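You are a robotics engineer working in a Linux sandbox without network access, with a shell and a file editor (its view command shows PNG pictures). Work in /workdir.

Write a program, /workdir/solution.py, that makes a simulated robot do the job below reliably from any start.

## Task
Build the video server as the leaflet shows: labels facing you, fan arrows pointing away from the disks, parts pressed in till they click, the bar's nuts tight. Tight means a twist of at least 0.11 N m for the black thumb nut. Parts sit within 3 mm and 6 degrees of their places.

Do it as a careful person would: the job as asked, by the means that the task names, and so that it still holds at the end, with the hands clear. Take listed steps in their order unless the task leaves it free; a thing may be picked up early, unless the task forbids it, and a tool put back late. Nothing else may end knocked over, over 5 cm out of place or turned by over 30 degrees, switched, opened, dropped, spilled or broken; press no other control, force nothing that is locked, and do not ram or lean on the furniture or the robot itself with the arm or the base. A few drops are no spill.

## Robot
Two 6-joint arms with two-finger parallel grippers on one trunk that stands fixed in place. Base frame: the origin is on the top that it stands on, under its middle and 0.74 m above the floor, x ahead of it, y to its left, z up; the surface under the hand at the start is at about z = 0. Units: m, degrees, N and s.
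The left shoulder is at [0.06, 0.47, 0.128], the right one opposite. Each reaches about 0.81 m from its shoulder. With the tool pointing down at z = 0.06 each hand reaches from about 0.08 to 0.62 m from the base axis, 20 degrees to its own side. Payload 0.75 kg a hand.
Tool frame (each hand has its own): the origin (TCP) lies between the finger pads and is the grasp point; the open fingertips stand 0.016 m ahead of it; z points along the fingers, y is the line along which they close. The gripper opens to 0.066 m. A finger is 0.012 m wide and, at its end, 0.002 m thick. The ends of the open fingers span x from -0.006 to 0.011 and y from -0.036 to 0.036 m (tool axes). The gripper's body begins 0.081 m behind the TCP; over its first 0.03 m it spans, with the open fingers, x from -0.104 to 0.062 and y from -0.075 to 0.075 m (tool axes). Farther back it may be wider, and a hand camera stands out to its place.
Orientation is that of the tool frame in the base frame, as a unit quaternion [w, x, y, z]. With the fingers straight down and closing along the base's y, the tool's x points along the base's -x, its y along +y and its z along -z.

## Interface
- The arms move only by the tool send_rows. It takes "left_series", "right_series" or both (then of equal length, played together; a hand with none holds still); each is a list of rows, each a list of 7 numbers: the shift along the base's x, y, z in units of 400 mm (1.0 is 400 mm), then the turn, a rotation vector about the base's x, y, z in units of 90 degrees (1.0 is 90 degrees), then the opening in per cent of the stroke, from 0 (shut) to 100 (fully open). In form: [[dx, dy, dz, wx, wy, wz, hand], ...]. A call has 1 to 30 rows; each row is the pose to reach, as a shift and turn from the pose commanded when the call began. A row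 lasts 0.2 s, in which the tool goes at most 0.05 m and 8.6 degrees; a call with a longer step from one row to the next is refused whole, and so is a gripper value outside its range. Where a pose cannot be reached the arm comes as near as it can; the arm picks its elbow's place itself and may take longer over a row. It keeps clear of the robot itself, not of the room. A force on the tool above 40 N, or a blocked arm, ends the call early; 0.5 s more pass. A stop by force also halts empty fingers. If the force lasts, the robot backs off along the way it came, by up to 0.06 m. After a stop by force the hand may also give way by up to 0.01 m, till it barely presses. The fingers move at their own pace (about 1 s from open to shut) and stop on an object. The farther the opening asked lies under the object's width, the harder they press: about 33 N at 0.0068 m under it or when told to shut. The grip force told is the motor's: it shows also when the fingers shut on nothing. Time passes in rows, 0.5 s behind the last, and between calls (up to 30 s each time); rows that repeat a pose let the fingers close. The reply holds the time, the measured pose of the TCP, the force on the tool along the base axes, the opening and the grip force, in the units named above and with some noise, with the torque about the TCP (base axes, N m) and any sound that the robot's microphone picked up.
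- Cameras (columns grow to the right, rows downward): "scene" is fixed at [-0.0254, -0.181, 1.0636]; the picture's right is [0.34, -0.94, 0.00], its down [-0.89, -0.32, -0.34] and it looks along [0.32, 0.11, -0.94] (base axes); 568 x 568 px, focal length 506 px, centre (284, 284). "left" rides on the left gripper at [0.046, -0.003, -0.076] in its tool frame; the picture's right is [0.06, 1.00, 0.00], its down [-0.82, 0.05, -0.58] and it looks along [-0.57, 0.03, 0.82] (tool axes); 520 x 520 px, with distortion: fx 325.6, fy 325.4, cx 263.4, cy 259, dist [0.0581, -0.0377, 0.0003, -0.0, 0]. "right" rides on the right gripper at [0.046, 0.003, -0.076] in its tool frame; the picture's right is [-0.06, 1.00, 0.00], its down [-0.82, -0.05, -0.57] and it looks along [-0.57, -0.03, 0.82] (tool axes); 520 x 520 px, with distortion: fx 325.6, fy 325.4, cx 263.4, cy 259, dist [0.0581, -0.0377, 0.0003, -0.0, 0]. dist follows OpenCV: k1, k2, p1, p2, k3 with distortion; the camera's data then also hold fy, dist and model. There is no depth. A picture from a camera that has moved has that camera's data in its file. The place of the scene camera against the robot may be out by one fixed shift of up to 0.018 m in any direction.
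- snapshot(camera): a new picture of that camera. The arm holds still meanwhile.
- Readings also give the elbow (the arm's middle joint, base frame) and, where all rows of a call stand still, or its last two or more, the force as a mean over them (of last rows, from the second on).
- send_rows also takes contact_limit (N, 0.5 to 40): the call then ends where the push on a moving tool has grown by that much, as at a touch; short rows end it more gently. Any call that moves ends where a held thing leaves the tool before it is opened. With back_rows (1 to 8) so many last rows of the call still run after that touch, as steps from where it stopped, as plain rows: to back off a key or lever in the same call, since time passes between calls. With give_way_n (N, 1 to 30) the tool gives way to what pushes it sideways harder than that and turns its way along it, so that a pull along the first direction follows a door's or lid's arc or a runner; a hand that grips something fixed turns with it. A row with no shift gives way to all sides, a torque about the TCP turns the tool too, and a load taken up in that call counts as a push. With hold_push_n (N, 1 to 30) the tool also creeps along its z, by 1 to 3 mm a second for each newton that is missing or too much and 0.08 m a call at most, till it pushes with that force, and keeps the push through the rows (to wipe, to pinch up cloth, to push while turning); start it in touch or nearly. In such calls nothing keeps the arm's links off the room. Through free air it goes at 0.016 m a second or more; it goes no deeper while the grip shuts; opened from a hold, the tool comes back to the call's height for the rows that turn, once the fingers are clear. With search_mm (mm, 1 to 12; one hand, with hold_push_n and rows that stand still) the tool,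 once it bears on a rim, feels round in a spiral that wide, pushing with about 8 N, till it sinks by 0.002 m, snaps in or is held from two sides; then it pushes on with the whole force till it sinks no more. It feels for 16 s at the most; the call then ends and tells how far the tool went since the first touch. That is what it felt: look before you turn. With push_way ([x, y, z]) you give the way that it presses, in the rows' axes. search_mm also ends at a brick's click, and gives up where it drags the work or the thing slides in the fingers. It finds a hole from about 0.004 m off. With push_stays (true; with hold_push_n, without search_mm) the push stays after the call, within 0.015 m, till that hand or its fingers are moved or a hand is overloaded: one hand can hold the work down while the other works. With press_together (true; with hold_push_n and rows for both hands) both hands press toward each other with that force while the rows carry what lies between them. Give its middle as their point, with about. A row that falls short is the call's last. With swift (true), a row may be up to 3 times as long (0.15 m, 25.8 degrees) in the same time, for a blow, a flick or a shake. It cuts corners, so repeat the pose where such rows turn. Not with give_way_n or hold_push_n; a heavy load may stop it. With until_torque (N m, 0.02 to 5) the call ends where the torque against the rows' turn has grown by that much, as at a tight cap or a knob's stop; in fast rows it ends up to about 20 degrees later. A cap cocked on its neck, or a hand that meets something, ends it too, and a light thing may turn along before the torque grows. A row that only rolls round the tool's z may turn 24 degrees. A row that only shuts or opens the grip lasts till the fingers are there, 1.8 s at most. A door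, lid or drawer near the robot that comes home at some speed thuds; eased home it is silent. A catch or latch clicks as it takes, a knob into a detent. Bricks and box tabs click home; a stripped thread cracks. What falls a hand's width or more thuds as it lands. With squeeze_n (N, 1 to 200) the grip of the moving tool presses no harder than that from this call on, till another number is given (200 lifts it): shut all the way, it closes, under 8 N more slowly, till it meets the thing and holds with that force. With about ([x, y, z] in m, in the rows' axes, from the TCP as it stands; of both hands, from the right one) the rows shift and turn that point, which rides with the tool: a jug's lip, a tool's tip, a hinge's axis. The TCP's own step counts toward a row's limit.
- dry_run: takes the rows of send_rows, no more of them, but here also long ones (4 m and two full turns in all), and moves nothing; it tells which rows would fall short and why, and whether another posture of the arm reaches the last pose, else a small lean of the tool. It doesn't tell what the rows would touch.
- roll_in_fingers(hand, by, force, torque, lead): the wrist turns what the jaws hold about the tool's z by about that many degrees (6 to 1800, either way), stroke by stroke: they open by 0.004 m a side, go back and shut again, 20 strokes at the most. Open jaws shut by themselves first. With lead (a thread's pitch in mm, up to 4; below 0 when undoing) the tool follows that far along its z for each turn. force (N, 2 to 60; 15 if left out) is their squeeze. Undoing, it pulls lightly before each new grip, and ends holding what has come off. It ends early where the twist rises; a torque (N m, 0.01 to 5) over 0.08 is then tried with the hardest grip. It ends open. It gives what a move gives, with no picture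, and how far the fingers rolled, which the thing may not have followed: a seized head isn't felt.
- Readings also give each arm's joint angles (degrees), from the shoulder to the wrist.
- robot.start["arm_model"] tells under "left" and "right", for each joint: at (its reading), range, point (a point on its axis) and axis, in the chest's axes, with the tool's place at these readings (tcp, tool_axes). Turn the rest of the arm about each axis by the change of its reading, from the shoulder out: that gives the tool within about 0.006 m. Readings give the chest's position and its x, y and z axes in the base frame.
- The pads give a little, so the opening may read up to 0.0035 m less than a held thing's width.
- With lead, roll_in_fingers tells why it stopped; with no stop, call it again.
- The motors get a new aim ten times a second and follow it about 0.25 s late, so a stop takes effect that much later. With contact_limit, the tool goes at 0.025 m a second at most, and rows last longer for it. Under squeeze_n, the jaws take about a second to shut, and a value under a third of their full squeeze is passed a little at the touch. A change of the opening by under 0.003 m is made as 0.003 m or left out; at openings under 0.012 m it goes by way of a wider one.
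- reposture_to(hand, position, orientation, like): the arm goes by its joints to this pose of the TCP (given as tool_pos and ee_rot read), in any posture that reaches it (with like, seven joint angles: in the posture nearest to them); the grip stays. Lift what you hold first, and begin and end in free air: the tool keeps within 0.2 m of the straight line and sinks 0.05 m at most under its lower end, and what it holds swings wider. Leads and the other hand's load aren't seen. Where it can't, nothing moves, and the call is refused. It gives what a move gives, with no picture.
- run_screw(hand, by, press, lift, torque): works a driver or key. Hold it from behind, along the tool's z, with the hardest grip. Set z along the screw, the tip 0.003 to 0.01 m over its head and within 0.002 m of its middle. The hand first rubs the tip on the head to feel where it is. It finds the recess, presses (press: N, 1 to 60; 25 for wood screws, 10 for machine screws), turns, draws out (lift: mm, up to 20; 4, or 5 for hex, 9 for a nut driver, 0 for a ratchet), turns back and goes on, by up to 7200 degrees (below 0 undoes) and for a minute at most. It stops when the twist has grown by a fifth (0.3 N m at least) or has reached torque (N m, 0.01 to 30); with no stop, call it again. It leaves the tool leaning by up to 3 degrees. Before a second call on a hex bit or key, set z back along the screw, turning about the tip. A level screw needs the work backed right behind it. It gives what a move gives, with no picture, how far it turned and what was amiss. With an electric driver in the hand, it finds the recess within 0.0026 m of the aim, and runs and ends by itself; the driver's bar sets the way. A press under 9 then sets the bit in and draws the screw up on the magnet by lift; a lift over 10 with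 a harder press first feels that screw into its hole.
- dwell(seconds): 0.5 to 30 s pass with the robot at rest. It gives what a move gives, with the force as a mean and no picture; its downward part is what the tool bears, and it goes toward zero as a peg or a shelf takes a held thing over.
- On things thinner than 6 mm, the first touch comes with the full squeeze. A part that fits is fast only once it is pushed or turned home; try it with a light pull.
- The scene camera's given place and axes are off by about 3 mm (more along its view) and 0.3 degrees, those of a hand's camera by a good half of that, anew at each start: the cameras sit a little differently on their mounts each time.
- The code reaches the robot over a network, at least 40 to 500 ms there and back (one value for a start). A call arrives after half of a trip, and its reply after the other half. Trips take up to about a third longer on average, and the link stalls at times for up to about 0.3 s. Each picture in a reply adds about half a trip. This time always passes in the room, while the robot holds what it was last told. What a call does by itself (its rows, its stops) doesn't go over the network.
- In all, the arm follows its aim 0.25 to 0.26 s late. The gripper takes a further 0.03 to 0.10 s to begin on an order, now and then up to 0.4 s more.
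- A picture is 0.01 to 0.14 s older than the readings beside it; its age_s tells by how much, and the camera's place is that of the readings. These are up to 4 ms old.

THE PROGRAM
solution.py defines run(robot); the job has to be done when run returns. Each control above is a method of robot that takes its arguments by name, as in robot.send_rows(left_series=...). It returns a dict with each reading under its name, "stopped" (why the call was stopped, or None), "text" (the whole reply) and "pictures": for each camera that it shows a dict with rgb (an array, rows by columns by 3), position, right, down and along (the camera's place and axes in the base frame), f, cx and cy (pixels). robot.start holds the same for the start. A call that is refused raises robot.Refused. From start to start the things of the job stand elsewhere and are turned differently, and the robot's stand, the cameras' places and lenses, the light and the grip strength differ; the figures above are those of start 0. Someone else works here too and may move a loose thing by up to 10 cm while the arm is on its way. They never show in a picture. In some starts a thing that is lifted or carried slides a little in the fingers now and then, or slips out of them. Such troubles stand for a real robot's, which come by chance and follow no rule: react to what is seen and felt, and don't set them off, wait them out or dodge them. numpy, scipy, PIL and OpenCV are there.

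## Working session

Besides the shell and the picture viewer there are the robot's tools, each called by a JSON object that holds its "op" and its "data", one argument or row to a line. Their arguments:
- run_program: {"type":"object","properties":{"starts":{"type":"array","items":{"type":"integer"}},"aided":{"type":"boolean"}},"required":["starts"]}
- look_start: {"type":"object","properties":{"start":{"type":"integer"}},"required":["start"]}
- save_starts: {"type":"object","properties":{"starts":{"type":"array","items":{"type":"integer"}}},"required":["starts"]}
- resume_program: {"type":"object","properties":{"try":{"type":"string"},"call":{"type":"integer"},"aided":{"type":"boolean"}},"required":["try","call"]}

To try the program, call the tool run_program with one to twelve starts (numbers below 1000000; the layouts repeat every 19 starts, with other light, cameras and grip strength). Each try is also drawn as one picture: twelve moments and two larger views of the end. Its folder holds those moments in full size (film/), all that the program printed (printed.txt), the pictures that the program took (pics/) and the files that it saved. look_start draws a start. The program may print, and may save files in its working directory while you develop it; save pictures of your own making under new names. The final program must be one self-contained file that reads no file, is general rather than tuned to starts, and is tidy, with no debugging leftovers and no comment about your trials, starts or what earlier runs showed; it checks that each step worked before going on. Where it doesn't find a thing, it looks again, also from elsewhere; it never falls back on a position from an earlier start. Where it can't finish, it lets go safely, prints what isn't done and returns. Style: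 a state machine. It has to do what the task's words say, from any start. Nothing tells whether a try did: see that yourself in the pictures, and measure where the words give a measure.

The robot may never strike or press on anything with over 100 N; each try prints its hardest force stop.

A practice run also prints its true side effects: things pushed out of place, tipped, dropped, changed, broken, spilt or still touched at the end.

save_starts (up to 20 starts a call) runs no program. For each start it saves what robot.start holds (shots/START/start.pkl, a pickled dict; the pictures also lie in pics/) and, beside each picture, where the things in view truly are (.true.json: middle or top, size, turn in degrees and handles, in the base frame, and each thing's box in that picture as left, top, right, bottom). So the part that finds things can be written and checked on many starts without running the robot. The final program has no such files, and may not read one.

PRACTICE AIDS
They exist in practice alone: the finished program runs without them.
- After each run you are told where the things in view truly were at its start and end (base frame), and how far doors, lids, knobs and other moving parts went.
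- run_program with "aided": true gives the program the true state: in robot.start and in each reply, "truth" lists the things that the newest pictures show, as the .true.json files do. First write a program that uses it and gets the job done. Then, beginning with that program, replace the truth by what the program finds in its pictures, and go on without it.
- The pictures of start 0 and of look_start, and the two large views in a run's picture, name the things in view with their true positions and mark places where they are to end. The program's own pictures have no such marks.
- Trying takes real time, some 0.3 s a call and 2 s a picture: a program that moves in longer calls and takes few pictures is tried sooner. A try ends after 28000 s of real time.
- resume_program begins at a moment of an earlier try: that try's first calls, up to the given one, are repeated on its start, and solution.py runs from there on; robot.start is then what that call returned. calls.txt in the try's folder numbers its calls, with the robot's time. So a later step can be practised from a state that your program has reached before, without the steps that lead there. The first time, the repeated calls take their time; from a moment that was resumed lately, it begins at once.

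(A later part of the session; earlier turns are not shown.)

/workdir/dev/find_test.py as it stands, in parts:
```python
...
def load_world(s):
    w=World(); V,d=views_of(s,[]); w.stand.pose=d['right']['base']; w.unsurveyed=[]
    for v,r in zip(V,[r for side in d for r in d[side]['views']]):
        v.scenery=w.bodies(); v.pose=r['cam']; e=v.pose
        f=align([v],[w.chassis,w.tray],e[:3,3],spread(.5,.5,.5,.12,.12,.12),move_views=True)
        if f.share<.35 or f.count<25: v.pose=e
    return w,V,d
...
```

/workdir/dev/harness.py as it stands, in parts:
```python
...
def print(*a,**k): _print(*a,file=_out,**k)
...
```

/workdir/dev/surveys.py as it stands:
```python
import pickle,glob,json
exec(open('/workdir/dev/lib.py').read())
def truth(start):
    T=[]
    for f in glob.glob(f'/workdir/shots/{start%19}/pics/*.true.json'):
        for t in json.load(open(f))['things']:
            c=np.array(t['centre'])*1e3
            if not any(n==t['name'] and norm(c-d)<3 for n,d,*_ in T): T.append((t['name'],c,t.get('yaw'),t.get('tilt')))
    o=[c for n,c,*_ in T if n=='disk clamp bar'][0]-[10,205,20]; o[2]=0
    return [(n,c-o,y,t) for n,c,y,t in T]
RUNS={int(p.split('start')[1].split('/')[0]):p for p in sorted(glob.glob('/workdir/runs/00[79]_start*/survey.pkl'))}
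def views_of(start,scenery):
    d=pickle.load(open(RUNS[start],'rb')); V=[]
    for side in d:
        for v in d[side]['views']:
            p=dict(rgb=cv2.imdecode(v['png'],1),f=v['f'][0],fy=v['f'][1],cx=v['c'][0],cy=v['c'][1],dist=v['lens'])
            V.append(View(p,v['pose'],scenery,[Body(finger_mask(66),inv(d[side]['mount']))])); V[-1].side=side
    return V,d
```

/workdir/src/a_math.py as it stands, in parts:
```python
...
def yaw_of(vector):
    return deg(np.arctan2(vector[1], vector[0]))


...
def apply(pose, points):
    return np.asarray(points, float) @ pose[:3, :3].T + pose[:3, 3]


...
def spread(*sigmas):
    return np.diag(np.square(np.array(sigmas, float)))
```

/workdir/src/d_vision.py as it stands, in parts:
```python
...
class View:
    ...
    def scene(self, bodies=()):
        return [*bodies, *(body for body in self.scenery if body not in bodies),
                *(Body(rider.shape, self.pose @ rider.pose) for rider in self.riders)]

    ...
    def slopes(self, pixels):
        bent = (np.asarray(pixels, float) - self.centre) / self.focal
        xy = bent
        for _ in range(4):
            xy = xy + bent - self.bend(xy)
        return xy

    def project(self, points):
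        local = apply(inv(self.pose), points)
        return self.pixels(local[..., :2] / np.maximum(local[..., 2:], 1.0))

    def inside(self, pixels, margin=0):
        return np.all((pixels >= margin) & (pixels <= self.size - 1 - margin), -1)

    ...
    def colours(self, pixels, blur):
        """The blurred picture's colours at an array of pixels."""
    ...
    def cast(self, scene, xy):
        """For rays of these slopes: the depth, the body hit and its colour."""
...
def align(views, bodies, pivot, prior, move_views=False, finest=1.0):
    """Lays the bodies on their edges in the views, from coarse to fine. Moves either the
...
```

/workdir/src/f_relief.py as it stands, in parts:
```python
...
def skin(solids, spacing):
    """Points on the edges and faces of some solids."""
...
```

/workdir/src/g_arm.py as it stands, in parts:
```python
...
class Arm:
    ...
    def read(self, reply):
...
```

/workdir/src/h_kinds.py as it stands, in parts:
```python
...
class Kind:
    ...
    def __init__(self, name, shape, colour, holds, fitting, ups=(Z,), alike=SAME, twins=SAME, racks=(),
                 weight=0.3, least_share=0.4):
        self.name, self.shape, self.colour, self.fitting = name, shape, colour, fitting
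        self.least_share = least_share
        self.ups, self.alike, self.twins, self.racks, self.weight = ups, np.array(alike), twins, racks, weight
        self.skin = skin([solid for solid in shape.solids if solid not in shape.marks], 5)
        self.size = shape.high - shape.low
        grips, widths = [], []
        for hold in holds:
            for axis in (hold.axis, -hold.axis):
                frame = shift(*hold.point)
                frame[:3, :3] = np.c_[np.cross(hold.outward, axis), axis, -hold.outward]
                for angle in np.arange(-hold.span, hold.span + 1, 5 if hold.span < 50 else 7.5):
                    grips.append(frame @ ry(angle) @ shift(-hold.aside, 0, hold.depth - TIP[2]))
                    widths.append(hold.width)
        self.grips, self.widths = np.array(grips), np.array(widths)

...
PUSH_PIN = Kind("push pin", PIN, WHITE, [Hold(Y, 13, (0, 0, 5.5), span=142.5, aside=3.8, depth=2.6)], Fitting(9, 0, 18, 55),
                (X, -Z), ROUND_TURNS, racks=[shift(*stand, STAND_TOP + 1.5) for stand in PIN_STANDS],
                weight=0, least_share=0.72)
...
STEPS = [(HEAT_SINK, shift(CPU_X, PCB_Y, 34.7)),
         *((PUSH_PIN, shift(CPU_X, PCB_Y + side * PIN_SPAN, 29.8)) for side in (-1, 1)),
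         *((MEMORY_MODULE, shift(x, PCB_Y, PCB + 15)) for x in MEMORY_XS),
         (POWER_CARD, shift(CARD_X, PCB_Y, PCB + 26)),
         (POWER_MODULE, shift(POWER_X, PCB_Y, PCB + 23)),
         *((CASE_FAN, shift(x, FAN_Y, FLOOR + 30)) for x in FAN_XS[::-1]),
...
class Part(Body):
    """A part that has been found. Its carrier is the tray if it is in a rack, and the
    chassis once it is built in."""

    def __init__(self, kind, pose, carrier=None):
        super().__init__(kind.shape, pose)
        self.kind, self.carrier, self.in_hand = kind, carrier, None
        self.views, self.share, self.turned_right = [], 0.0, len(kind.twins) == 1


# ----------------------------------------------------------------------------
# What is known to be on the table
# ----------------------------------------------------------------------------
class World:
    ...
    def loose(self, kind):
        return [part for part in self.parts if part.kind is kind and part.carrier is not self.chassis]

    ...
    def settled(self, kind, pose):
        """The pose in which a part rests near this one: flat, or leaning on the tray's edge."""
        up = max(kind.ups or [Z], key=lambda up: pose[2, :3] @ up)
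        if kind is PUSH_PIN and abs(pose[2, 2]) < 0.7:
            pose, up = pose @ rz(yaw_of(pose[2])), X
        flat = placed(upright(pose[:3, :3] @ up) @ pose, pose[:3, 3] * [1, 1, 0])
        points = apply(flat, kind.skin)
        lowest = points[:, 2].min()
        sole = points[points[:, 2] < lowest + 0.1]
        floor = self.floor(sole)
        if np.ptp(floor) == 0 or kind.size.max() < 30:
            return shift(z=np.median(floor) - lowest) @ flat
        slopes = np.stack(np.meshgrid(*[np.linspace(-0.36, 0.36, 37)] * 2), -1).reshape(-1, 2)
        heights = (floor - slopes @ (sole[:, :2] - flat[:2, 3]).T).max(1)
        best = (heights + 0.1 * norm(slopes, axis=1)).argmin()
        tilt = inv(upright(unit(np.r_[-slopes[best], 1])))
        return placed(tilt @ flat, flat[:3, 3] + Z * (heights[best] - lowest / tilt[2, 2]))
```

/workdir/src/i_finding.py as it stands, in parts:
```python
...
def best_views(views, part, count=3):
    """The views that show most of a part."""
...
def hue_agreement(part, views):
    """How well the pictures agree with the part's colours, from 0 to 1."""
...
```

```bash
cd /workdir; cat dev/t_phys2.py; ls runs; ls shots | head -30; cat runs/010_start*/out.txt 2>/dev/null | head -120
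```

```text
exec(open('/workdir/dev/harness.py').read())
class Kind:
    def __init__(s,shape): s.shape=shape; s.skin=skin(shape.solids,5)
class Part(Body):
    def __init__(s,name,shape,pose): s.name=name; s.kind=Kind(shape); s.shape=shape; s.pose=pose
def setup(robot,sides,pts):
    w=World(); arms={s:Arm(robot,s,w) for s in ('left','right')}
    for s in arms: arms[s].travel(Arm.HOME)
    for s in sides:
        a=arms[s]; V=[a.find_kit()]
        for x,y in pts[s]: a.travel(a.vantage(np.array([x,y,10.]),260)); V.append(a.look())
        f=a.find_fingers(V); print(s,'fingers',f.share,f.step); a.travel(Arm.HOME)
    w.hazards=[]
    return w,arms
def say(a,tag,goal=None):
    print('  %-8s t=%.1f'%(tag,a.reply['time_s']),'' if goal is None else step_between(goal,a.pose),'F',a.force,'w %.1f g %.0f'%(a.width,a.reply[a.side+'_finger_force']),[e[-75:] for e in extra(a.reply)])
def choose(a,part,seat,grips,relief,opening):
    best=None
    for g in grips:
        q=a.joints(np.array([part.pose@g,shift(z=60)@part.pose@g,seat@g,shift(z=70)@seat@g]))
        c=np.abs(q[:,5]).max() +500*(~relief.admits(np.array([part.pose@g,seat@g]),opening,TIGHT)).sum() if (a.slack(q)>0).all() else 1e9
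        if best is None or c<best[0]: best=c,g
    print('   grip cost',best[0]); return best[1]

def pick(a,part,g,opening,lift,prior,weight=0):
    a.opening=66; Q=a.joints(np.array([part.pose@g@shift(z=-h) for h in (55,70,90,110,130)])); a.travel(Q[a.clear(Q,a.world.relief()).argmax()]); v=a.look()
    f=align([v],[part],part.pose[:3,3].copy(),prior); print(part.name,'kit %.2f %d'%(v.fit.share,v.fit.count),v.fit.step,'part %.2f %d'%(f.share,f.count),f.step,part.pose[:3,3]); shot(v,part.name+'_pre')
    a.grip(opening); goal=part.pose@g; a.slide(goal); say(a,'down',goal); before=a.pose
    a.grip(0); say(a,'shut',goal); part.in_hand=inv(a.pose)@part.pose; a.load=part; print('  in hand',step_between(inv(g),part.in_hand))
    part.in_hand[1,3]=inv(g)[1,3]; a.lag.weight=weight
    up=shift(z=lift)@a.pose; a.slide(up,free=False,contact_limit=25); say(a,'lift',up); inhand(a,part,'lift')
def inhand(a,part,tag):
    v=a.look(); part.pose=a.pose@part.in_hand; R=np.kron(np.eye(2),a.pose[:3,:3]); b=Body(part.shape,part.pose.copy()); v.scenery=[x for x in v.scenery if x is not part]
    f=align([v],[b],a.pose[:3,3].copy(),R@spread(2,.5,2,1.5,3,1.5)@R.T); sd=np.sqrt(np.diag(inv(R.T@f.information@R+1e-3*np.eye(6))))
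    print('  inhand',tag,'kit %.2f %d'%(v.fit.share,v.fit.count),v.fit.step,'part %.2f %d'%(f.share,f.count),R.T@f.step,'sd',sd); v.scenery.append(b); shot(v,part.name+'_'+tag)

def insert(a,part,seat,entry,opening,force=30):
    T=lambda h: shift(z=h)@seat@inv(part.in_hand)
    a.travel(a.joints(T(max(entry+15,0)+50))); a.slide(T(entry+10)); say(a,'over',T(entry+10)); inhand(a,part,'over')
    a.settle_at(T(entry+3)); say(a,'aim',T(entry+3))
    if part.name.startswith('nut'):
        a.push(5); say(a,'touch',T(0)); inhand(a,part,'touch')
        for k in range(5):
            a.read(a.robot.roll_in_fingers(hand=a.side,by=1800 if k else 360,force=15,torque=0.16,lead=0.8)); a.aim=None; say(a,'roll',T(0)); print(extra(a.reply))
            if k==0: v=a.look(); shot(v,'nut_roll')
            if 'tight' in a.reply['text'] or 'twist' in a.reply['text'] or 'torque' in a.reply['text']: break
        a.opening=a.width
    else:
        a.push(10,search_mm=4); say(a,'search',T(0))
        if force and step_between(T(0),a.pose)[2]<5:
            for F in (15,20,25,30):
                if a.sounds: break
                a.push(F,1.0); say(a,'push%d'%F,T(0))
        a.sounds=[]
        a.sync(a.lag.aim(a.q)); say(a,'sync',T(0)); inhand(a,part,'in')
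        a.grip(opening); say(a,'open',T(0))
    part.pose=seat.copy(); a.load=None; a.lag.weight=0
    a.slide(shift(z=50)@a.pose,free=False); a.grip(66); v=a.look()
    f=align([v],[part],part.pose[:3,3].copy(),spread(1,1,3,2,2,2)); print('  seated part %.2f %d'%(f.share,f.count),f.step); shot(v,part.name+'_done')
def down(z,yaws=(90,-90),x=3.0): return [shift(0,0,z+16)@rz(a)@shift(x=x)@ry(180) for a in yaws]
@guarded
def run(robot):
    w,A=setup(robot,('right','left'),{'right':[(0,-280),(0,-90)],'left':[(0,280),(0,84)]})
    P=lambda n,s,*p: w.parts.append(Part(n,s,shift(*p))) or w.parts[-1]
    mem=[P('mem%d'%k,MEMORY,*r,23) for k,r in enumerate(MEMORY_RACKS)]; card=P('card',CARD,*CARD_RACK,34); bar=P('bar',BAR,*BAR_RACK,20); sink=P('sink',SINK,130,-205,22)
    disks={n:P(n,DISKS[n],*r,46.3) for n,r in zip(('green','red','blue','yellow'),DISK_RACKS)}
    TR=truth(); tight=spread(.2,.3,.2,.3,.2,.2); loose=spread(2,2,.3,.3,.3,2)
    fans=[P('fan%d'%c[0],FAN,*c) for n,c,y,t in TR if n=='case fan' and c[2]>35]; power=[P('power',POWER,*c) for n,c,y,t in TR if n=='power module' and c[2]>29]
    nuts=[P('nut%d'%c[0],NUT,*c) for n,c,y,t in TR if n=='black thumb nut']
    jobs=[('right',sink,shift(CPU_X,PCB_Y,34.9),down(0),52,30,5,loose,0),
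          ('right',mem[0],shift(MEMORY_XS[0],PCB_Y,PCB+15),down(6),12,35,17,tight,30),('right',mem[1],shift(MEMORY_XS[1],PCB_Y,PCB+15),down(-2),12,35,17,tight,30),
          ('right',card,shift(CARD_X,PCB_Y,PCB+26),down(8),14,35,17,tight,30)]
    jobs+=[('right',p,shift(POWER_X,PCB_Y,PCB+23),down(5),35,35,10,loose,30) for p in power]
    jobs+=[('right',p,shift(x,FAN_Y,FLOOR+30),down(12,(0,180)),35,35,15,loose,30) for p,x in zip(fans,FAN_XS)]
    jobs+=[('left',disks[n],shift(x,DISK_Y,PCB+38),down(38-d),23,35,38,tight,30) for n,x,d in zip(('red','yellow'),DISK_XS,(14,18))]
    jobs+=[('left',bar,shift(0,DISK_Y,POST_TOP+3),down(-2.5,(0,180)),28,35,14,tight,0)]
    jobs+=[('left',p,shift(x,DISK_Y,POST_TOP+12),down(-4,range(0,360,30),0),30,35,8,loose,0) for p,x in zip(nuts,(-STUD_X,STUD_X))]
    for side,part,seat,grips,opening,lift,entry,prior,force in jobs:
        a=A[side]
        if side=='left' and norm(A['right'].q-Arm.HOME)>5: A['right'].travel(Arm.HOME)
        try:
            g=choose(a,part,seat,grips,w.relief(part),opening); pick(a,part,g,opening,lift,prior,2*(part in disks.values())); insert(a,part,seat,entry,opening,force)
        except Trouble as e:
            print('TROUBLE',e); a.grip(opening); a.load=None; a.slide(shift(z=60)@a.pose,free=False)
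002_start1
003_start1
004_start1
004_start12
005_start1
005_start12
006_start1
006_start12
006_start2
006_start3
006_start4
006_start5
007_start0
007_start12
007_start2
007_start3
007_start7
007_start9
008_start0
008_start12
009_start1
009_start10
009_start4
009_start5
009_start6
009_start8
010_start1
010_start12
011_start1
011_start12
011_start9
0
1
10
11
12
13
14
15
16
17
18
2
3
4
5
6
7
8
9
right fingers 0.6440115807730675 [ 0.53 -0.25 -0.67  0.13  0.1  -0.06]
left fingers 0.5926692139157024 [ 1.72 -0.2  -1.64  0.12  0.07 -0.06]
   grip cost 61.27556294794483
sink kit 0.76 568 [ 2.34 -0.9  -0.32 -0.04  0.11 -0.02] part 0.39 681 [ 0.13 -0.24  0.01  0.04 -0.12 -0.05] [ 130.13 -205.24   22.01]
  down     t=38.6 [-0.64  0.19  0.68  0.21 -0.25  0.25] F [0.4 1.2 4.8] w 52.0 g 0 []
  shut     t=39.6 [-0.73 -0.81 -0.59 -0.04 -0.17  0.41] F [-1.5 -0.5  3.7] w 39.0 g 29 []
  in hand [-0.82 -0.67 -0.58 -0.17 -0.04  0.41]
  lift     t=42.4 [-1.48 -0.58 -3.58 -0.29  0.37 -0.1 ] F [ 0.6  0.3 -8.5] w 39.0 g 29 []
  inhand lift kit 0.82 433 [-0.13 -0.02  0.68 -0.05  0.02  0.01] part 0.42 678 [ 0.74 -0.8  -1.62 -1.34 -0.07  0.29] sd [0.11 0.04 0.17 0.23 0.25 0.1 ]
  over     t=47.9 [ 0.18  0.29 -0.15 -0.25 -0.05  0.28] F [0.6 1.6 5.5] w 39.0 g 29 []
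  inhand over kit 0.64 561 [-0.56  0.29  0.32  0.18 -0.38  0.03] part 0.40 698 [ 0.12 -0.85 -1.54 -1.3   0.81  0.59] sd [0.11 0.05 0.17 0.22 0.28 0.1 ]
  aim      t=49.6 [ 0.19 -0.14  0.11 -0.    0.11  0.05] F [0.7 2.9 3.7] w 39.0 g 29 []
  search   t=67.5 [ 0.43  0.15 -2.49  0.99 -0.14  0.75] F [-2.2  5.  11.8] w 39.0 g 29 ['the right tool went since the first touch: [-0.0002, 0.0002, -0.001]']
  sync     t=68.4 [ 0.43  0.15 -2.39  0.99 -0.14  0.75] F [2.2 4.2 0.3] w 39.0 g 29 []
  inhand in kit 0.64 522 [-0.09 -0.37  0.17  0.03 -0.16 -0.  ] part 0.42 698 [ 0.16  0.79 -2.72  1.93  1.34  0.09] sd [0.1  0.04 0.15 0.24 0.24 0.1 ]
  open     t=69.8 [ 0.44  0.5  -2.35  1.   -0.06  0.74] F [2.2 3.9 0.5] w 52.0 g 0 []
  seated part 0.44 698 [ 0.11  0.36 -1.07  0.14  0.37  0.68]
   grip cost 58.90354394400469
mem0 kit 0.82 592 [ 0.08  0.27  0.81  0.06 -0.05 -0.04] part 0.52 346 [-0.11 -0.29 -0.02 -0.    0.01  0.1 ] [ -55.11 -305.29   22.98]
  down     t=79.7 [ 0.44 -0.73  0.29  0.01 -0.04  0.28] F [1.8 1.9 5.1] w 11.7 g 0 []
  shut     t=80.7 [-0.08 -0.92 -0.41  0.09  0.04  0.04] F [0.9 1.7 7.4] w 0.2 g 29 []
  in hand [-0.89 -0.09 -0.41  0.04  0.09  0.04]
  lift     t=83.5 [-0.31 -1.21 -0.88 -0.01  0.03  0.02] F [ 0.2  1.2 -7.9] w 0.2 g 29 []
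  inhand lift kit 0.79 101 [ 0.16 -0.09 -0.14  0.09 -0.04 -0.03] part 0.81 174 [-0.43 -0.11  2.42  0.62 -1.2  -0.17] sd [0.38 0.11 1.24 0.24 0.97 0.2 ]
  over     t=88.9 [ 0.66 -1.43  0.85 -0.02 -0.07  0.2 ] F [1.5 1.9 4.2] w 0.2 g 29 []
  inhand over kit 0.60 283 [ 0.36 -0.12  0.04 -0.02 -0.01  0.02] part 0.76 152 [ 0.05 -0.26  1.47 -0.1  -0.8  -0.07] sd [0.42 0.1  1.36 0.24 0.79 0.14]
  aim      t=91.7 [ 0.58 -0.27  0.71  0.   -0.05  0.21] F [1.5 1.4 4.9] w 0.2 g 29 []
  search   t=97.5 [-0.9  -0.02  5.    0.77 -0.42  0.04] F [-1.9 -2.1 -1.8] w 0.2 g 29 ['the right tool went since the first touch: [-0.0015, -0.0005, -0.0102]', 'gain, or is held from two sides; the commanded pose is now the measured one']
  sync     t=98.4 [-0.9  -0.02  5.    0.77 -0.42  0.04] F [ 0.8  1.2 -1.4] w 0.2 g 29 []
  inhand in kit 0.46 236 [ 0.04 -0.21 -0.01 -0.01 -0.03  0.03] part 0.73 133 [ 0.61 -0.02 -0.37  0.56 -0.87 -0.3 ] sd [0.34 0.1  0.87 0.36 1.28 0.17]
  open     t=99.8 [-0.78  0.18  5.14  0.76 -0.4   0.02] F [ 1.   1.9 -0.8] w 12.2 g 0 []
  seated part 0.79 244 [ 0.01  0.14  1.86  1.29 -0.47  0.27]
   grip cost 63.55758213685654
mem1 kit 0.85 596 [-0.13  0.19  0.33 -0.03 -0.05 -0.02] part 0.52 352 [ 0.   -0.28 -0.02  0.03 -0.02  0.11] [ -13.   -305.28   22.98]
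  down     t=110.0 [ 0.27 -0.88 -0.15  0.09  0.15  0.2 ] F [1.5 1.3 5.3] w 12.1 g 0 []
  shut     t=111.1 [ 0.18 -0.97 -0.56  0.1  -0.02  0.04] F [4.1 1.2 8.2] w 2.5 g 29 []
  in hand [-0.95  0.18 -0.57 -0.02  0.1   0.04]
  lift     t=113.9 [-0.8  -0.58 -0.65 -0.26  0.1  -0.14] F [-0.4  0.3 -8.5] w 2.5 g 28 []
  inhand lift kit 0.84 154 [-0.23 -0.15  0.15  0.05  0.   -0.04] part 0.80 199 [-0.32 -0.2   2.64  0.69 -0.85 -0.09] sd [0.21 0.05 0.67 0.21 0.82 0.1 ]
  over     t=119.1 [-0.75 -0.15  0.19 -0.02 -0.26  0.28] F [0.9 2.1 5. ] w 2.5 g 29 []
  inhand over kit 0.52 322 [ 0.23 -0.01 -0.15  0.06  0.03 -0.02] part 0.78 180 [ 0.33 -0.14  0.7   0.46 -2.81 -0.32] sd [0.16 0.05 0.57 0.23 0.61 0.09]
  aim      t=120.8 [ 0.23 -0.41  0.19 -0.16 -0.2   0.24] F [1.9 2.5 4.5] w 2.5 g 29 []
  search   t=132.3 [-0.65 -0.03  0.35  0.69 -0.64 -0.16] F [-4.9 -6.4 -5. ] w 2.5 g 29 ['the right tool went since the first touch: [-0.0009, -0.0001, -0.0098]', 'heard: snap', 'gain, or is held from two sides; the commanded pose is now the measured one']
  sync     t=133.1 [-0.65 -0.03  0.35  0.69 -0.64 -0.16] F [-5.5 -6.  -6.5] w 2.5 g 29 []
  inhand in kit 0.47 274 [ 0.32 -0.07 -0.16  0.    0.   -0.01] part 0.70 150 [ 1.61 -0.08 -0.65  1.05 -0.37 -0.04] sd [0.2  0.06 0.83 0.34 1.07 0.11]
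  open     t=134.5 [-0.42  0.04  0.44  0.66 -0.71 -0.  ] F [2.4 3.2 1. ] w 12.5 g 0 []
  seated part 0.79 238 [-0.24 -0.3  -0.24  1.88 -0.87  0.23]
   grip cost 68.11364602213085
card kit 0.83 583 [-0.12  0.06  0.29 -0.06 -0.    0.01] part 0.35 345 [-0.03 -0.48  0.07 -0.18  0.01 -0.08] [  31.97 -310.48   34.07]
  down     t=145.3 [ 0.55 -0.98 -0.23  0.07  0.08 -0.23] F [2.1 0.  5. ] w 14.2 g 0 []
  shut     t=146.3 [ 0.37 -0.99 -0.42 -0.1  -0.09 -0.24] F [ 0.4 -0.4  4. ] w 0.2 g 28 []
  in hand [-1.02  0.4  -0.42 -0.09 -0.1  -0.24]
  lift     t=149.2 [-0.4  -0.57 -0.88 -0.16  0.04  0.1 ] F [ 0.3 -0.4 -8.1] w 0.2 g 29 []
  inhand lift kit 0.87 187 [ 0.05 -0.09  0.52 -0.01 -0.04  0.03] part 0.45 216 [-2.   -0.01  0.25  0.69  0.68  0.37] sd [0.21 0.06 0.39 0.16 0.49 0.1 ]
  over     t=154.7 [-0.15 -0.01 -0.11 -0.2  -0.02 -0.01] F [1.3 2.2 4.3] w 0.2 g 28 []
  inhand over kit 0.37 276 [-0.   -0.1  -0.31 -0.03  0.03 -0.  ] part 0.68 186 [-0.29 -0.04 -0.19  0.61 -0.73  0.22] sd [0.1  0.04 0.32 0.16 0.28 0.07]
  aim      t=156.3 [ 0.58 -0.14  0.93 -0.17 -0.04 -0.14] F [0.6 0.9 5.1] w 0.2 g 28 []
  search   t=159.6 [ 0.76 -0.28  5.39  0.01 -0.01  0.08] F [-3.8 -4.9 -0.3] w 0.2 g 28 ['the right tool went since the first touch: [-0.0001, -0.0001, -0.0053]', 'gain, or is held from two sides; the commanded pose is now the measured one']
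  sync     t=160.4 [ 0.67 -0.28  5.5  -0.15 -0.02  0.08] F [-2.7 -2.8 -1. ] w 0.2 g 28 []
  inhand in kit 0.40 262 [-0.01 -0.3   0.07 -0.01  0.01  0.02] part 0.73 187 [ 0.13  0.   -1.7   0.08 -0.1   0.16] sd [0.08 0.04 0.28 0.17 0.2  0.07]
  open     t=161.8 [ 0.75 -0.1   5.15 -0.17 -0.    0.06] F [-1.3 -1.4 -1.6] w 14.2 g 0 []
  seated part 0.68 302 [ 0.69  0.11  5.89  0.06 -0.12  0.04]
   grip cost 59.33021309712446
fan-55 kit 0.74 558 [ 0.39  0.19  0.19 -0.09  0.02  0.05] part 0.72 264 [ 0.42 -0.33 -0.63 -0.57  0.11  0.41] [ -54.58 -205.33   37.37]
  down     t=173.3 [ 0.31 -0.37  0.04 -0.14  0.01  0.32] F [1. 0. 4.] w 34.8 g 0 []
  shut     t=174.3 [ 0.29 -0.27 -0.28 -0.03  0.01  0.33] F [1.4 2.7 6.8] w 24.2 g 29 []
  in hand [ 0.28  0.3  -0.28 -0.03 -0.01  0.33]
  lift     t=177.2 [ 0.14 -0.15 -0.38 -0.29  0.16  0.3 ] F [-0.2  0.1 -8.1] w 24.2 g 29 []
  inhand lift kit 0.65 206 [ 0.36  0.27  0.16 -0.07 -0.    0.02] part 0.80 225 [-0.92 -0.73  1.18 -1.55  0.74  0.06] sd [0.08 0.06 0.16 0.15 0.12 0.15]
  over     t=182.5 [ 0.19  0.11  0.94  0.   -0.   -0.14] F [1.8 2.2 5.6] w 24.1 g 29 []
  inhand over kit 0.78 392 [-0.1   0.22  0.    0.02  0.01  0.02] part 0.66 218 [-1.   -0.48  1.03 -2.33 -1.67  0.41] sd [0.09 0.05 0.18 0.15 0.17 0.14]
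  aim      t=184.1 [ 0.5   0.46  0.64 -0.01 -0.   -0.13] F [1.3 2.5 4.4] w 24.1 g 29 []
  search   t=189.8 [ 0.58 -0.29 -0.2   0.36 -0.54  0.07] F [3.2 5.4 3.2] w 24.0 g 29 ['the right tool went since the first touch: [-0.0003, -0.0006, -0.0143]', 'gain, or is held from two sides; the commanded pose is now the measured one']
  push15   t=191.4 [ 0.94 -0.17 -0.67  1.06 -0.86  0.09] F [ 0.  -0.9 17.3] w 24.0 g 29 []
  push20   t=193.1 [ 0.34 -0.27 -1.5   1.3  -0.96  0.1 ] F [-1.2 -2.6 22.5] w 24.0 g 29 ['heard: snap']
  sync     t=194.0 [ 0.34 -0.36 -1.29  1.3  -1.08  0.1 ] F [-2.8 -6.3 -3.9] w 24.0 g 29 []
  inhand in kit 0.81 382 [ 0.04  0.09 -0.05  0.02 -0.03 -0.04] part 0.78 176 [-0.98  0.09  0.38  0.61  1.74  0.05] sd [0.07 0.04 0.13 0.46 0.25 0.11]
  open     t=195.4 [ 0.1  -0.35 -1.07  1.18 -0.93  0.16] F [-3.  -5.1 -3.1] w 35.0 g 0 []
  seated part 0.85 220 [-1.28 -0.85 -0.84 -1.73  3.12 -0.02]
   grip cost 51.47222837686947
fan35 kit 0.77 305 [ 0.11  0.21 -0.   -0.04  0.03 -0.02] part 0.75 262 [ 0.62 -0.62 -0.96 -0.55  0.    0.3 ] [  35.62 -205.62   37.04]
  down     t=205.2 [ 0.64 -0.21  0.28 -0.1   0.03  0.06] F [ 1.6 -0.1  6. ] w 35.0 g 0 []
  shut     t=206.4 [ 0.44 -0.01  0.08 -0.1   0.03  0.06] F [1.4 1.6 5.8] w 24.1 g 29 []
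  in hand [ 0.43  0.07  0.08 -0.1  -0.03  0.06]
  lift     t=209.4 [-0.66 -0.89 -1.4  -0.29  0.3   0.2 ] F [ 1.3  1.4 -7.9] w 24.1 g 28 []
  inhand lift kit 0.66 128 [ 0.16  0.06 -0.04 -0.01  0.02 -0.04] part 0.83 236 [-0.6  -0.52  0.5  -0.96  0.62 -0.13] sd [0.07 0.05 0.12 0.15 0.11 0.14]
  over     t=214.8 [ 0.16 -1.29 -5.66 -0.64  0.22 -0.18] F [4.8 6.6 3.6] w 24.1 g 28 []
  inhand over kit 0.72 394 [ 0.17 -0.15  0.13 -0.02  0.02  0.06] part 0.70 205 [ 0.24 -0.42 -0.93  0.06  2.   -0.12] sd [0.08 0.05 0.14 0.21 0.14 0.15]
  aim      t=216.4 [-0.28  0.24 -1.13 -0.28  0.22  0.  ] F [14.5 20.6  0.6] w 24.1 g 29 []
  search   t=227.2 [-0.38 -1.73 -1.95  3.49 -2.39  0.02] F [1.7 4.2 1.4] w 24.1 g 29 ['the right tool went since the first touch: [-0.0008, -0.0008, -0.0014]', 'heard: snap', 'gain, or is held from two sides; the commanded pose is now the measured one']
  sync     t=228.0 [-0.38 -1.73 -1.85  3.49 -2.39  0.02] F [6.6 8.3 1.8] w 24.1 g 29 []
  inhand in kit 0.77 339 [ 0.25 -0.09  0.16 -0.01  0.02  0.05] part 0.79 177 [-0.98  0.36 -0.01  1.64  2.55 -0.07] sd [0.07 0.04 0.13 0.38 0.22 0.12]
  open     t=229.5 [-0.8  -1.28 -1.89  3.48 -2.4  -0.09] F [4.3 5.8 0.7] w 35.1 g 0 []
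  seated part 0.85 201 [-0.42 -0.53 -1.24 -0.99  1.67  0.03]
   grip cost 55.40767297795525
red kit 0.73 622 [-1.58  0.87  0.17  0.84 -0.34 -0.05] part 0.50 132 [-0.24 -0.01 -0.    0.04 -0.16 -0.05] [ -5.24 304.99  46.3 ]
  down     t=244.5 [ 0.36 -0.99  0.46  0.12  0.11 -0.08] F [ 1.5 -1.6  5.2] w 23.4 g 0 []
  shut     t=245.5 [ 0.36 -0.99  0.26  0.12  0.11 -0.08] F [ 2.4 -1.4  6.9] w 14.5 g 29 []
  in hand [ 0.91 -0.29  0.27 -0.11 -0.12 -0.08]
  lift     t=248.4 [-0.    0.05 -1.58  0.45  0.03 -0.03] F [ 1.2 -1.1 -9.9] w 14.5 g 28 []
  inhand lift kit 0.63 234 [-0.03  0.09 -0.12  0.04 -0.   -0.02] part 0.81 107 [-0.17  0.18  0.02  0.19 -0.16 -0.09] sd [0.4  0.09 0.39 1.59 0.37 0.06]
  over     t=254.1 [ 0.71 -0.54  0.93  0.06 -0.11 -0.02] F [ 1.3 -0.8  3.5] w 14.5 g 29 []
  inhand over kit 0.70 445 [-0.37  0.7  -0.02 -0.04 -0.02  0.07] part 0.90 107 [ 0.22  0.14 -0.74 -0.16  0.55 -0.13] sd [0.43 0.1  0.33 1.92 0.38 0.06]
  aim      t=255.8 [ 0.32 -0.44  0.72  0.18  0.14 -0.07] F [  6.7 -13.4   0.1] w 14.5 g 29 []
  search   t=273.7 [-0.62  0.31 -0.3  -2.88 -1.21  0.05] F [-0.5  3.1 -3.1] w 14.5 g 29 ['the left tool went since the first touch: [-0.0006, 0.0, -0.0016]', 'heard: snap', 'gain, or is held from two sides; the commanded pose is now the measured one']
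  sync     t=274.5 [-0.62  0.31 -0.3  -2.88 -1.21  0.05] F [ 4.1 -7.6  0.1] w 14.5 g 29 []
  inhand in kit 0.78 254 [-0.22 -0.04 -0.13  0.   -0.1   0.01] part 1.00 105 [ 0.01  0.24 -0.94  0.26  3.03 -0.05] sd [0.38 0.08 0.31 1.54 0.31 0.09]
  open     t=276.7 [-0.31  0.52 -0.2  -2.89 -1.12  0.08] F [-1.4  2.6 -1.8] w 22.6 g 0 []
  seated part 0.95 133 [-0.03  0.99  1.69  0.23 -0.25  0.08]
   grip cost 62.19918208784953
yellow kit 0.67 502 [ 0.06 -0.54 -0.32 -0.05  0.13  0.01] part 0.48 137 [-0.11 -0.34  0.09  0.13 -0.07  0.03] [ 84.89 304.66  46.39]
  down     t=287.0 [-0.58  1.21 -0.04 -0.11 -0.15  0.15] F [ 3.  -0.5  4.3] w 23.1 g 0 []
  shut     t=288.1 [-0.68  1.31 -0.24 -0.11 -0.15  0.15] F [ 2.4 -0.9  6.4] w 14.5 g 29 []
  in hand [-1.25  0.58 -0.25  0.15  0.11  0.15]
  lift     t=291.1 [-1.27  0.99 -1.97  0.28  0.35  0.05] F [ 0.8 -0.3 -9.6] w 14.5 g 29 []
  inhand lift kit 0.57 209 [ 0.07 -0.09 -0.07 -0.    0.07  0.01] part 0.74 107 [ 0.38 -0.22 -0.57 -0.54 -0.09  0.1 ] sd [0.42 0.06 0.39 1.48 0.35 0.07]
  over     t=298.5 [ 0.07  0.66 -0.05 -0.23 -0.01  0.01] F [ 1.4 -0.9  4. ] w 14.5 g 29 []
  inhand over kit 0.65 347 [-0.11  0.19 -0.09 -0.   -0.02 -0.01] part 0.99 106 [ 1.07 -0.24 -1.39 -0.57  0.29  0.03] sd [0.36 0.05 0.27 1.45 0.29 0.05]
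  aim      t=301.4 [-0.23  0.25 -0.28  0.1   0.   -0.12] F [-3.1  3.8 -1.2] w 14.5 g 29 []
  search   t=309.3 [ 0.03 -1.17  0.29 -0.68 -0.84  0.04] F [-1.5  3.3 -0.5] w 14.5 g 29 ['the left tool went since the first touch: [-0.0002, 0.0005, -0.0302]', 'gain, or is held from two sides; the commanded pose is now the measured one']
```

View /workdir/start0/pics/000_scene.png

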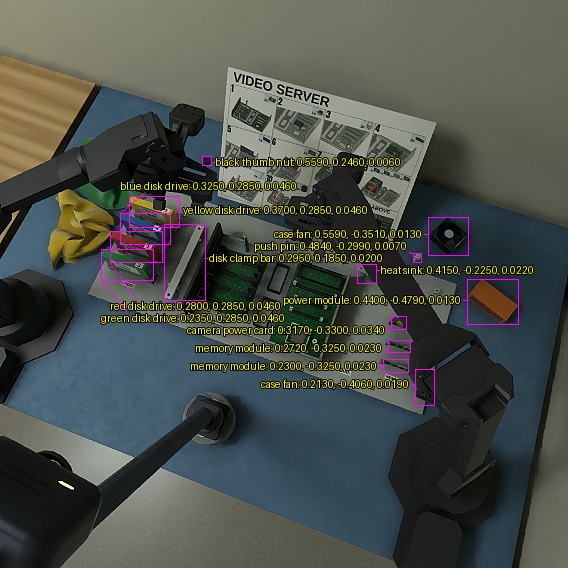

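```bash
cd /workdir; grep -v "^      " runs/011_start9/out.txt | cut -c1-220 | tail -42; grep -l LEAFLET /tmp/*.py
```

```text
tilt 2 [ 50.96  52.43  24.63   3.17 100.14  40.01]
  inhand over kit 0.60 528 [ 0.31 -0.2   0.23 -0.01 -0.01 -0.05] part 0.95 38 [ 0.43  0.15 -1.3   0.07 -0.55 -0.04] sd [ 0.38  0.84  0.56  1.37  0.92 31.61]
  aim     t=65.0 [-1.65  0.54 11.59] ax [ 1.13 -1.15] q6 40 F [ 7.7 -8.9  4. ] M [0.32, 0.13, 0.01] w 18.9 g 33 []
  gate    t=66.4 [-1.52  0.38  9.27] ax [ 1.33 -1.51] q6 40 F [ 19.7 -24.6   2.8] M [0.47, 0.17, -0.02] w 18.9 g 33 []
[([0.419, 0.014, 0.11], 8.0, 0, [0.104, 0.116])]
  turn0   t=69.5 [0.32 1.28 9.62] ax [ 2.17 -2.04] q6 -159 F [ -0.1  -0.1 -11.8] M [-0.26, -0.34, 0.08] w 18.9 g 33 []
  back    t=74.0 [-0.46  2.21 12.64] ax [ 2.01 -1.94] q6 159 F [  9.2 -12.1   0.9] M [0.15, 0.01, -0.06] w 29.8 g 0 []
  shut    t=75.8 [-0.38  0.69 12.45] ax [ 1.5 -1.7] q6 159 F [ 6.4 -7.7 -0.2] M [0.14, 0.12, -0.02] w 18.9 g 33 []
  turn1   t=80.0 [-0.19  1.03 12.85] ax [ 1.45 -1.81] q6 -159 F [ 3.9 -4.6  0.2] M [0.27, 0.32, 0.07] w 18.9 g 33 []
  back    t=84.4 [-0.6   1.46  8.94] ax [ 1.33 -1.56] q6 159 F [ 2.1 -2.3 -4.2] M [-0.27, -0.15, 0.0] w 29.8 g 0 []
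  centre  t=87.6 [-0.77  1.16  8.13] ax [ 0.93 -1.  ] q6 160 F [ 15.6 -18.6   1.5] M [0.07, 0.01, 0.01] w 29.8 g 0 []
  shut    t=89.1 [-0.53  1.55  9.72] ax [ 1.23 -1.36] q6 160 F [ 18.6 -23.1   3.4] M [0.27, 0.23, -0.03] w 18.6 g 33 []
  turn2   t=93.3 [-0.15  1.71  9.79] ax [ 1.02 -1.59] q6 -160 F [ -9.5  11.1 -12.3] M [-0.38, -0.14, 0.05] w 18.0 g 33 []
  back    t=97.7 [-0.7   0.93 16.5 ] ax [ 1.37 -1.75] q6 160 F [ 3.7 -4.1  0.9] M [0.11, -0.03, -0.01] w 30.1 g 0 []
  centre  t=100.9 [-0.08  2.14  7.69] ax [ 0.85 -1.4 ] q6 159 F [ 20.2 -23.8   3.5] M [0.34, 0.16, 0.01] w 30.1 g 0 []
  shut    t=102.2 [-0.76  2.15  7.68] ax [ 1.06 -1.69] q6 159 F [ 19.1 -22.7   3.1] M [0.36, 0.25, 0.04] w 18.3 g 33 []
  turn3   t=106.0 [-1.8   2.11  9.69] ax [ 0.81 -1.68] q6 -160 F [-14.4  16.5 -14.6] M [-0.18, -0.08, 0.03] w 18.3 g 33 []
  back    t=110.5 [-0.04  1.17 10.77] ax [ 1.26 -1.99] q6 159 F [ 12.6 -15.7   1.3] M [0.05, -0.05, -0.03] w 30.1 g 0 []
  centre  t=113.7 [-0.46  1.78  6.61] ax [ 0.91 -1.46] q6 159 F [ 18.5 -21.6   3.5] M [0.27, 0.1, 0.01] w 30.1 g 0 []
  shut    t=114.8 [-0.93  2.    6.4 ] ax [ 1.12 -1.75] q6 159 F [ 19.6 -23.9   3.8] M [0.27, 0.43, -0.06] w 18.3 g 33 []
  turn4   t=118.6 [-0.45  1.84  7.35] ax [ 0.76 -2.04] q6 -160 F [-1.4  1.9 -9.6] M [0.04, 0.14, -0.02] w 18.0 g 33 []
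  back    t=123.1 [-1.4   1.05 15.54] ax [ 1.12 -2.34] q6 160 F [-7.7 11.  -5.7] M [-0.34, -0.16, 0.01] w 30.1 g 0 []
  centre  t=126.4 [-1.06  1.16  5.93] ax [ 0.64 -2.01] q6 159 F [  8.3 -11.5  -1.6] M [-0.18, -0.01, 0.06] w 30.1 g 0 []
  shut    t=127.5 [-0.84  1.46  6.12] ax [ 0.85 -2.3 ] q6 159 F [ 18.1 -23.3   3.5] M [0.35, 0.34, -0.01] w 18.3 g 33 []
  turn5   t=131.2 [-1.54  1.83  8.73] ax [ 0.76 -2.44] q6 -160 F [ 6.3 -8.8 -3.5] M [0.33, 0.38, -0.01] w 18.3 g 33 []
  back    t=135.7 [-0.47  1.77 12.64] ax [ 1.23 -2.58] q6 160 F [  9.7 -11.2   1.6] M [0.17, 0.18, -0.03] w 30.1 g 0 []
  centre  t=138.9 [-0.85  2.19  6.07] ax [ 0.82 -2.16] q6 160 F [ 18.3 -23.1   3.9] M [0.31, 0.14, -0.02] w 30.1 g 0 []
  shut    t=140.1 [-1.15  2.09  6.37] ax [ 0.82 -2.16] q6 160 F [-1.6  4.6 -4.8] M [-0.17, -0.16, 0.04] w 18.3 g 33 []
  turn6   t=144.2 [-0.54  2.28  6.74] ax [ 0.6  -2.53] q6 -160 F [-10.4  13.8 -13.2] M [-0.35, -0.16, 0.03] w 18.3 g 33 []
  back    t=148.7 [-1.54  2.14 10.43] ax [ 0.96 -2.7 ] q6 159 F [-0.3 -0.4 -4.8] M [-0.1, -0.11, 0.0] w 30.1 g 0 []
  centre  t=152.0 [-1.22  1.65  6.3 ] ax [ 0.5  -2.35] q6 159 F [ 18.6 -23.8   3.2] M [0.34, 0.15, -0.02] w 30.1 g 0 []
  shut    t=153.1 [-0.9   1.95  6.82] ax [ 0.67 -2.33] q6 159 F [-3.3  3.4 -3.6] M [-0.13, -0.07, 0.02] w 18.3 g 33 []
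  turn7   t=154.8 [-1.45  2.93  6.4 ] ax [ 0.57 -2.62] q6 104 F [-5.1  7.3 -0.1] M [0.41, 0.22, -0.27] w 18.3 g 33 ['eft hand): the torque grew by the amount asked; the commanded pose is now the measured one']
  back    t=158.3 [-1.51  5.3   6.13] ax [ 0.52 -2.76] q6 30 F [ 5.9 -7.4  3. ] M [0.15, 0.28, -0.04] w 30.1 g 0 []
  centre  t=161.6 [0.05 1.42 8.51] ax [ 0.42 -2.61] q6 30 F [ 18.3 -21.1   2.7] M [0.17, 0.17, -0.03] w 30.1 g 0 []
  shut    t=162.8 [1.53 3.23 8.43] ax [ 0.34 -2.47] q6 31 F [ 17.3 -18.8   1.8] M [0.39, 0.16, -0.05] w 18.3 g 33 []
  turn8   t=163.9 [1.46 3.03 8.31] ax [ 0.57 -2.75] q6 24 F [ 15.6 -18.1   9.5] M [0.47, 0.08, -0.33] w 18.3 g 33 ['eft hand): the torque grew by the amount asked; the commanded pose is now the measured one']
  back    t=166.8 [1.06 3.56 8.81] ax [ 0.48 -2.72] q6 30 F [ 8.1 -9.2  3. ] M [0.27, 0.16, -0.03] w 30.4 g 0 []
  centre  t=169.9 [0.25 1.82 9.12] ax [ 0.39 -2.6 ] q6 30 F [ 19.  -22.4   3.7] M [0.28, 0.22, 0.03] w 30.4 g 0 []
  shut    t=171.1 [ 1.16  3.31 10.62] ax [ 0.4  -2.59] q6 30 F [-1.3  1.9 -2.1] M [0.0, -0.04, -0.06] w 18.6 g 33 []
  turn9   t=172.2 [ 1.14  2.95 10.32] ax [ 0.39 -2.6 ] q6 20 F [ 16.8 -18.2   8.7] M [0.3, 0.26, -0.2] w 18.6 g 33 ['eft hand): the torque grew by the amount asked; the commanded pose is now the measured one']
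side 0.36374530384151604 [ 83.53  84.25 103.8 ] [([0.417, 0.018, 0.105], -28.0, 0, [0.099, 0.111])]
```

```bash
cd /workdir; python - <<'E'
import re
def sub(path, old, new, count=1):
    s=open(path).read()
    assert old in s, (path, old)
    open(path,'w').write(s.replace(old,new,count))
sub('src/h_kinds.py','''        self.size = shape.high - shape.low
''','''        self.size = shape.high - shape.low
        self.tops = np.array([same[:3, :3] @ up for same in alike for up in ups or [Z]])
''')
sub('src/h_kinds.py','''        up = max(kind.ups or [Z], key=lambda up: pose[2, :3] @ up)
        if kind is PUSH_PIN and abs(pose[2, 2]) < 0.7:
            pose, up = pose @ rz(yaw_of(pose[2])), X
''','''        up = kind.tops[(kind.tops @ pose[2, :3]).argmax()]
''')
sub('src/h_kinds.py','''    """A part that has been found. Its carrier is the tray if it is in a rack, and the
    chassis once it is built in."""

    def __init__(self, kind, pose, carrier=None):
        super().__init__(kind.shape, pose)
        self.kind, self.carrier, self.in_hand = kind, carrier, None
        self.views, self.share, self.turned_right = [], 0.0, len(kind.twins) == 1
''','''    """A part that has been found. Its carrier is the tray if it is in a rack, and the
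    chassis if it is in its seat. The evidence speaks for each of its twin poses."""

    def __init__(self, kind, pose, carrier=None):
        super().__init__(kind.shape, pose)
        self.kind, self.carrier, self.in_hand, self.built = kind, carrier, None, False
        self.views, self.share, self.evidence, self.failures = [], 0.0, np.zeros(len(kind.twins)), 0

    def likely_poses(self):
        return self.pose @ self.kind.twins[self.evidence > self.evidence.max() - 8]
''')
sub('src/h_kinds.py','''self.ups, self.alike, self.twins, self.racks, self.weight = ups, np.array(alike), twins, racks, weight''',
'''self.ups, self.alike, self.twins = ups, np.array(alike), np.array(twins)
        self.racks, self.weight = racks, weight''')
sub('src/h_kinds.py','''part.kind is kind and part.carrier is not self.chassis]''','''part.kind is kind and not part.built]''')
E
cat > /tmp/dbg1.py <<'E'
import sys
__name__='m'
exec(open('/workdir/dev/find_test.py').read())
for s in (0,1,3,4,5,7,8):
    w,V,d=load_world(s)
    out=[]
    for n,c,y,t in truth(s):
        if 'disk drive' in n or 'memory' in n or 'card' in n or 'power module' in n:
            k={k.name:k for k,_ in STEPS}[n.replace(' drive','')]
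            if not k.racks: continue
            p=Part(k,min(k.racks,key=lambda r:norm(r[:3,3]-c)).copy(),w.tray); vs=best_views(V,p,2)
            points=apply(p.pose,0.85*k.skin[::max(1,len(k.skin)//80)]); M=[]
            for view in vs:
                px=view.project(points); _,hit,ex=view.cast(view.scene([p]),view.slopes(px)); sh=view.inside(px)&(hit==0)
                M.append(np.median(view.colours(px[sh],1.0),0))
            f=align(vs,[p],p.pose[:3,3],spread(.3,.4,.3,.4,.4,.3))
            out.append('%s %s sh %.2f hue %.2f'%(n.split()[0],np.array(M).round(),f.share,hue_agreement(p,vs)))
    print(s); print('\n'.join(o.replace('\n','') for o in out))
E
python /tmp/dbg1.py
```

```text
0
red [[111.  36.  30.] [123.  44.  35.]] sh 0.68 hue 0.99
yellow [[168. 122.  35.] [ 98.  82.  32.]] sh 0.69 hue 0.99
green [[33. 38. 20.] [45. 84. 42.]] sh 0.75 hue 0.67
blue [[98. 55. 66.] [51. 59. 85.]] sh 0.59 hue 0.80
memory [[23. 31. 18.] [20. 31. 14.]] sh 0.54 hue 0.90
memory [[29. 39. 25.] [21. 29. 16.]] sh 0.46 hue 0.87
camera [[37. 26. 23.] [39. 28. 28.]] sh 0.57 hue 0.86
1
red [[ 83.  43.  34.] [118.  42.  36.]] sh 0.70 hue 0.99
yellow [[185. 149.  46.] [ 96.  88.  35.]] sh 0.67 hue 0.99
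green [[ 30.  40.  23.] [ 69. 109.  68.]] sh 0.77 hue 0.83
blue [[ 49.  67. 100.] [ 91.  56.  64.]] sh 0.51 hue 0.93
memory [[27. 34. 21.] [38. 47. 29.]] sh 0.46 hue 0.76
memory [[33. 38. 26.] [26. 31. 20.]] sh 0.59 hue 0.85
camera [[39. 25. 26.] [51. 32. 31.]] sh 0.46 hue 0.83
3
red [[96. 51. 40.] [61. 22. 19.]] sh 0.71 hue 0.98
yellow [[216. 175.  65.] [173. 143.  57.]] sh 0.61 hue 0.79
green [[61. 77. 55.] [33. 46. 26.]] sh 0.77 hue 0.50
blue [[ 42.  44.  51.] [105.  63.  80.]] sh 0.58 hue 0.46
memory [[31. 40. 23.] [43. 56. 35.]] sh 0.48 hue 0.82
memory [[40. 52. 36.] [33. 40. 27.]] sh 0.53 hue 0.85
camera [[37. 23. 24.] [61. 44. 43.]] sh 0.51 hue 0.84
4
red [[66. 31. 29.] [99. 52. 43.]] sh 0.70 hue 0.89
yellow [[209. 174.  67.] [209. 171.  59.]] sh 0.45 hue 0.73
green [[27. 42. 23.] [61. 74. 56.]] sh 0.84 hue 0.55
blue [[ 76.  91. 131.] [106.  59.  82.]] sh 0.58 hue 0.56
memory [[21. 32. 18.] [24. 30. 17.]] sh 0.55 hue 0.91
memory [[31. 42. 29.] [24. 33. 21.]] sh 0.49 hue 0.92
camera [[33. 23. 22.] [47. 36. 37.]] sh 0.55 hue 0.81
5
red [[52. 20. 19.] [56. 23. 22.]] sh 0.71 hue 0.89
yellow [[129. 112.  39.] [172. 150.  54.]] sh 0.48 hue 0.73
green [[29. 43. 27.] [23. 39. 21.]] sh 0.76 hue 0.69
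blue [[31. 38. 49.] [43. 51. 63.]] sh 0.58 hue 0.51
memory [[46. 63. 43.] [21. 37. 21.]] sh 0.71 hue 0.93
memory [[41. 57. 39.] [25. 40. 26.]] sh 0.81 hue 0.95
camera [[45. 31. 30.] [52. 39. 40.]] sh 0.57 hue 0.87
7
red [[63. 28. 25.] [92. 49. 40.]] sh 0.70 hue 0.93
yellow [[202. 166.  61.] [199. 162.  53.]] sh 0.49 hue 0.80
green [[48. 62. 45.] [24. 38. 19.]] sh 0.87 hue 0.57
blue [[ 76.  94. 127.] [ 93.  62.  75.]] sh 0.59 hue 0.56
memory [[24. 36. 20.] [27. 37. 20.]] sh 0.55 hue 0.92
memory [[34. 48. 33.] [28. 39. 25.]] sh 0.56 hue 0.91
camera [[39. 28. 28.] [54. 42. 42.]] sh 0.58 hue 0.82
8
red [[ 68.  26.  23.] [105.  55.  44.]] sh 0.71 hue 0.97
yellow [[225. 178.  66.] [193. 155.  64.]] sh 0.59 hue 0.81
green [[64. 77. 54.] [36. 50. 26.]] sh 0.78 hue 0.44
blue [[114.  67.  83.] [ 49.  50.  53.]] sh 0.59 hue 0.42
memory [[25. 33. 18.] [31. 44. 28.]] sh 0.43 hue 0.87
memory [[31. 45. 30.] [20. 31. 18.]] sh 0.56 hue 0.89
camera [[39. 27. 31.] [32. 22. 21.]] sh 0.58 hue 0.88
```

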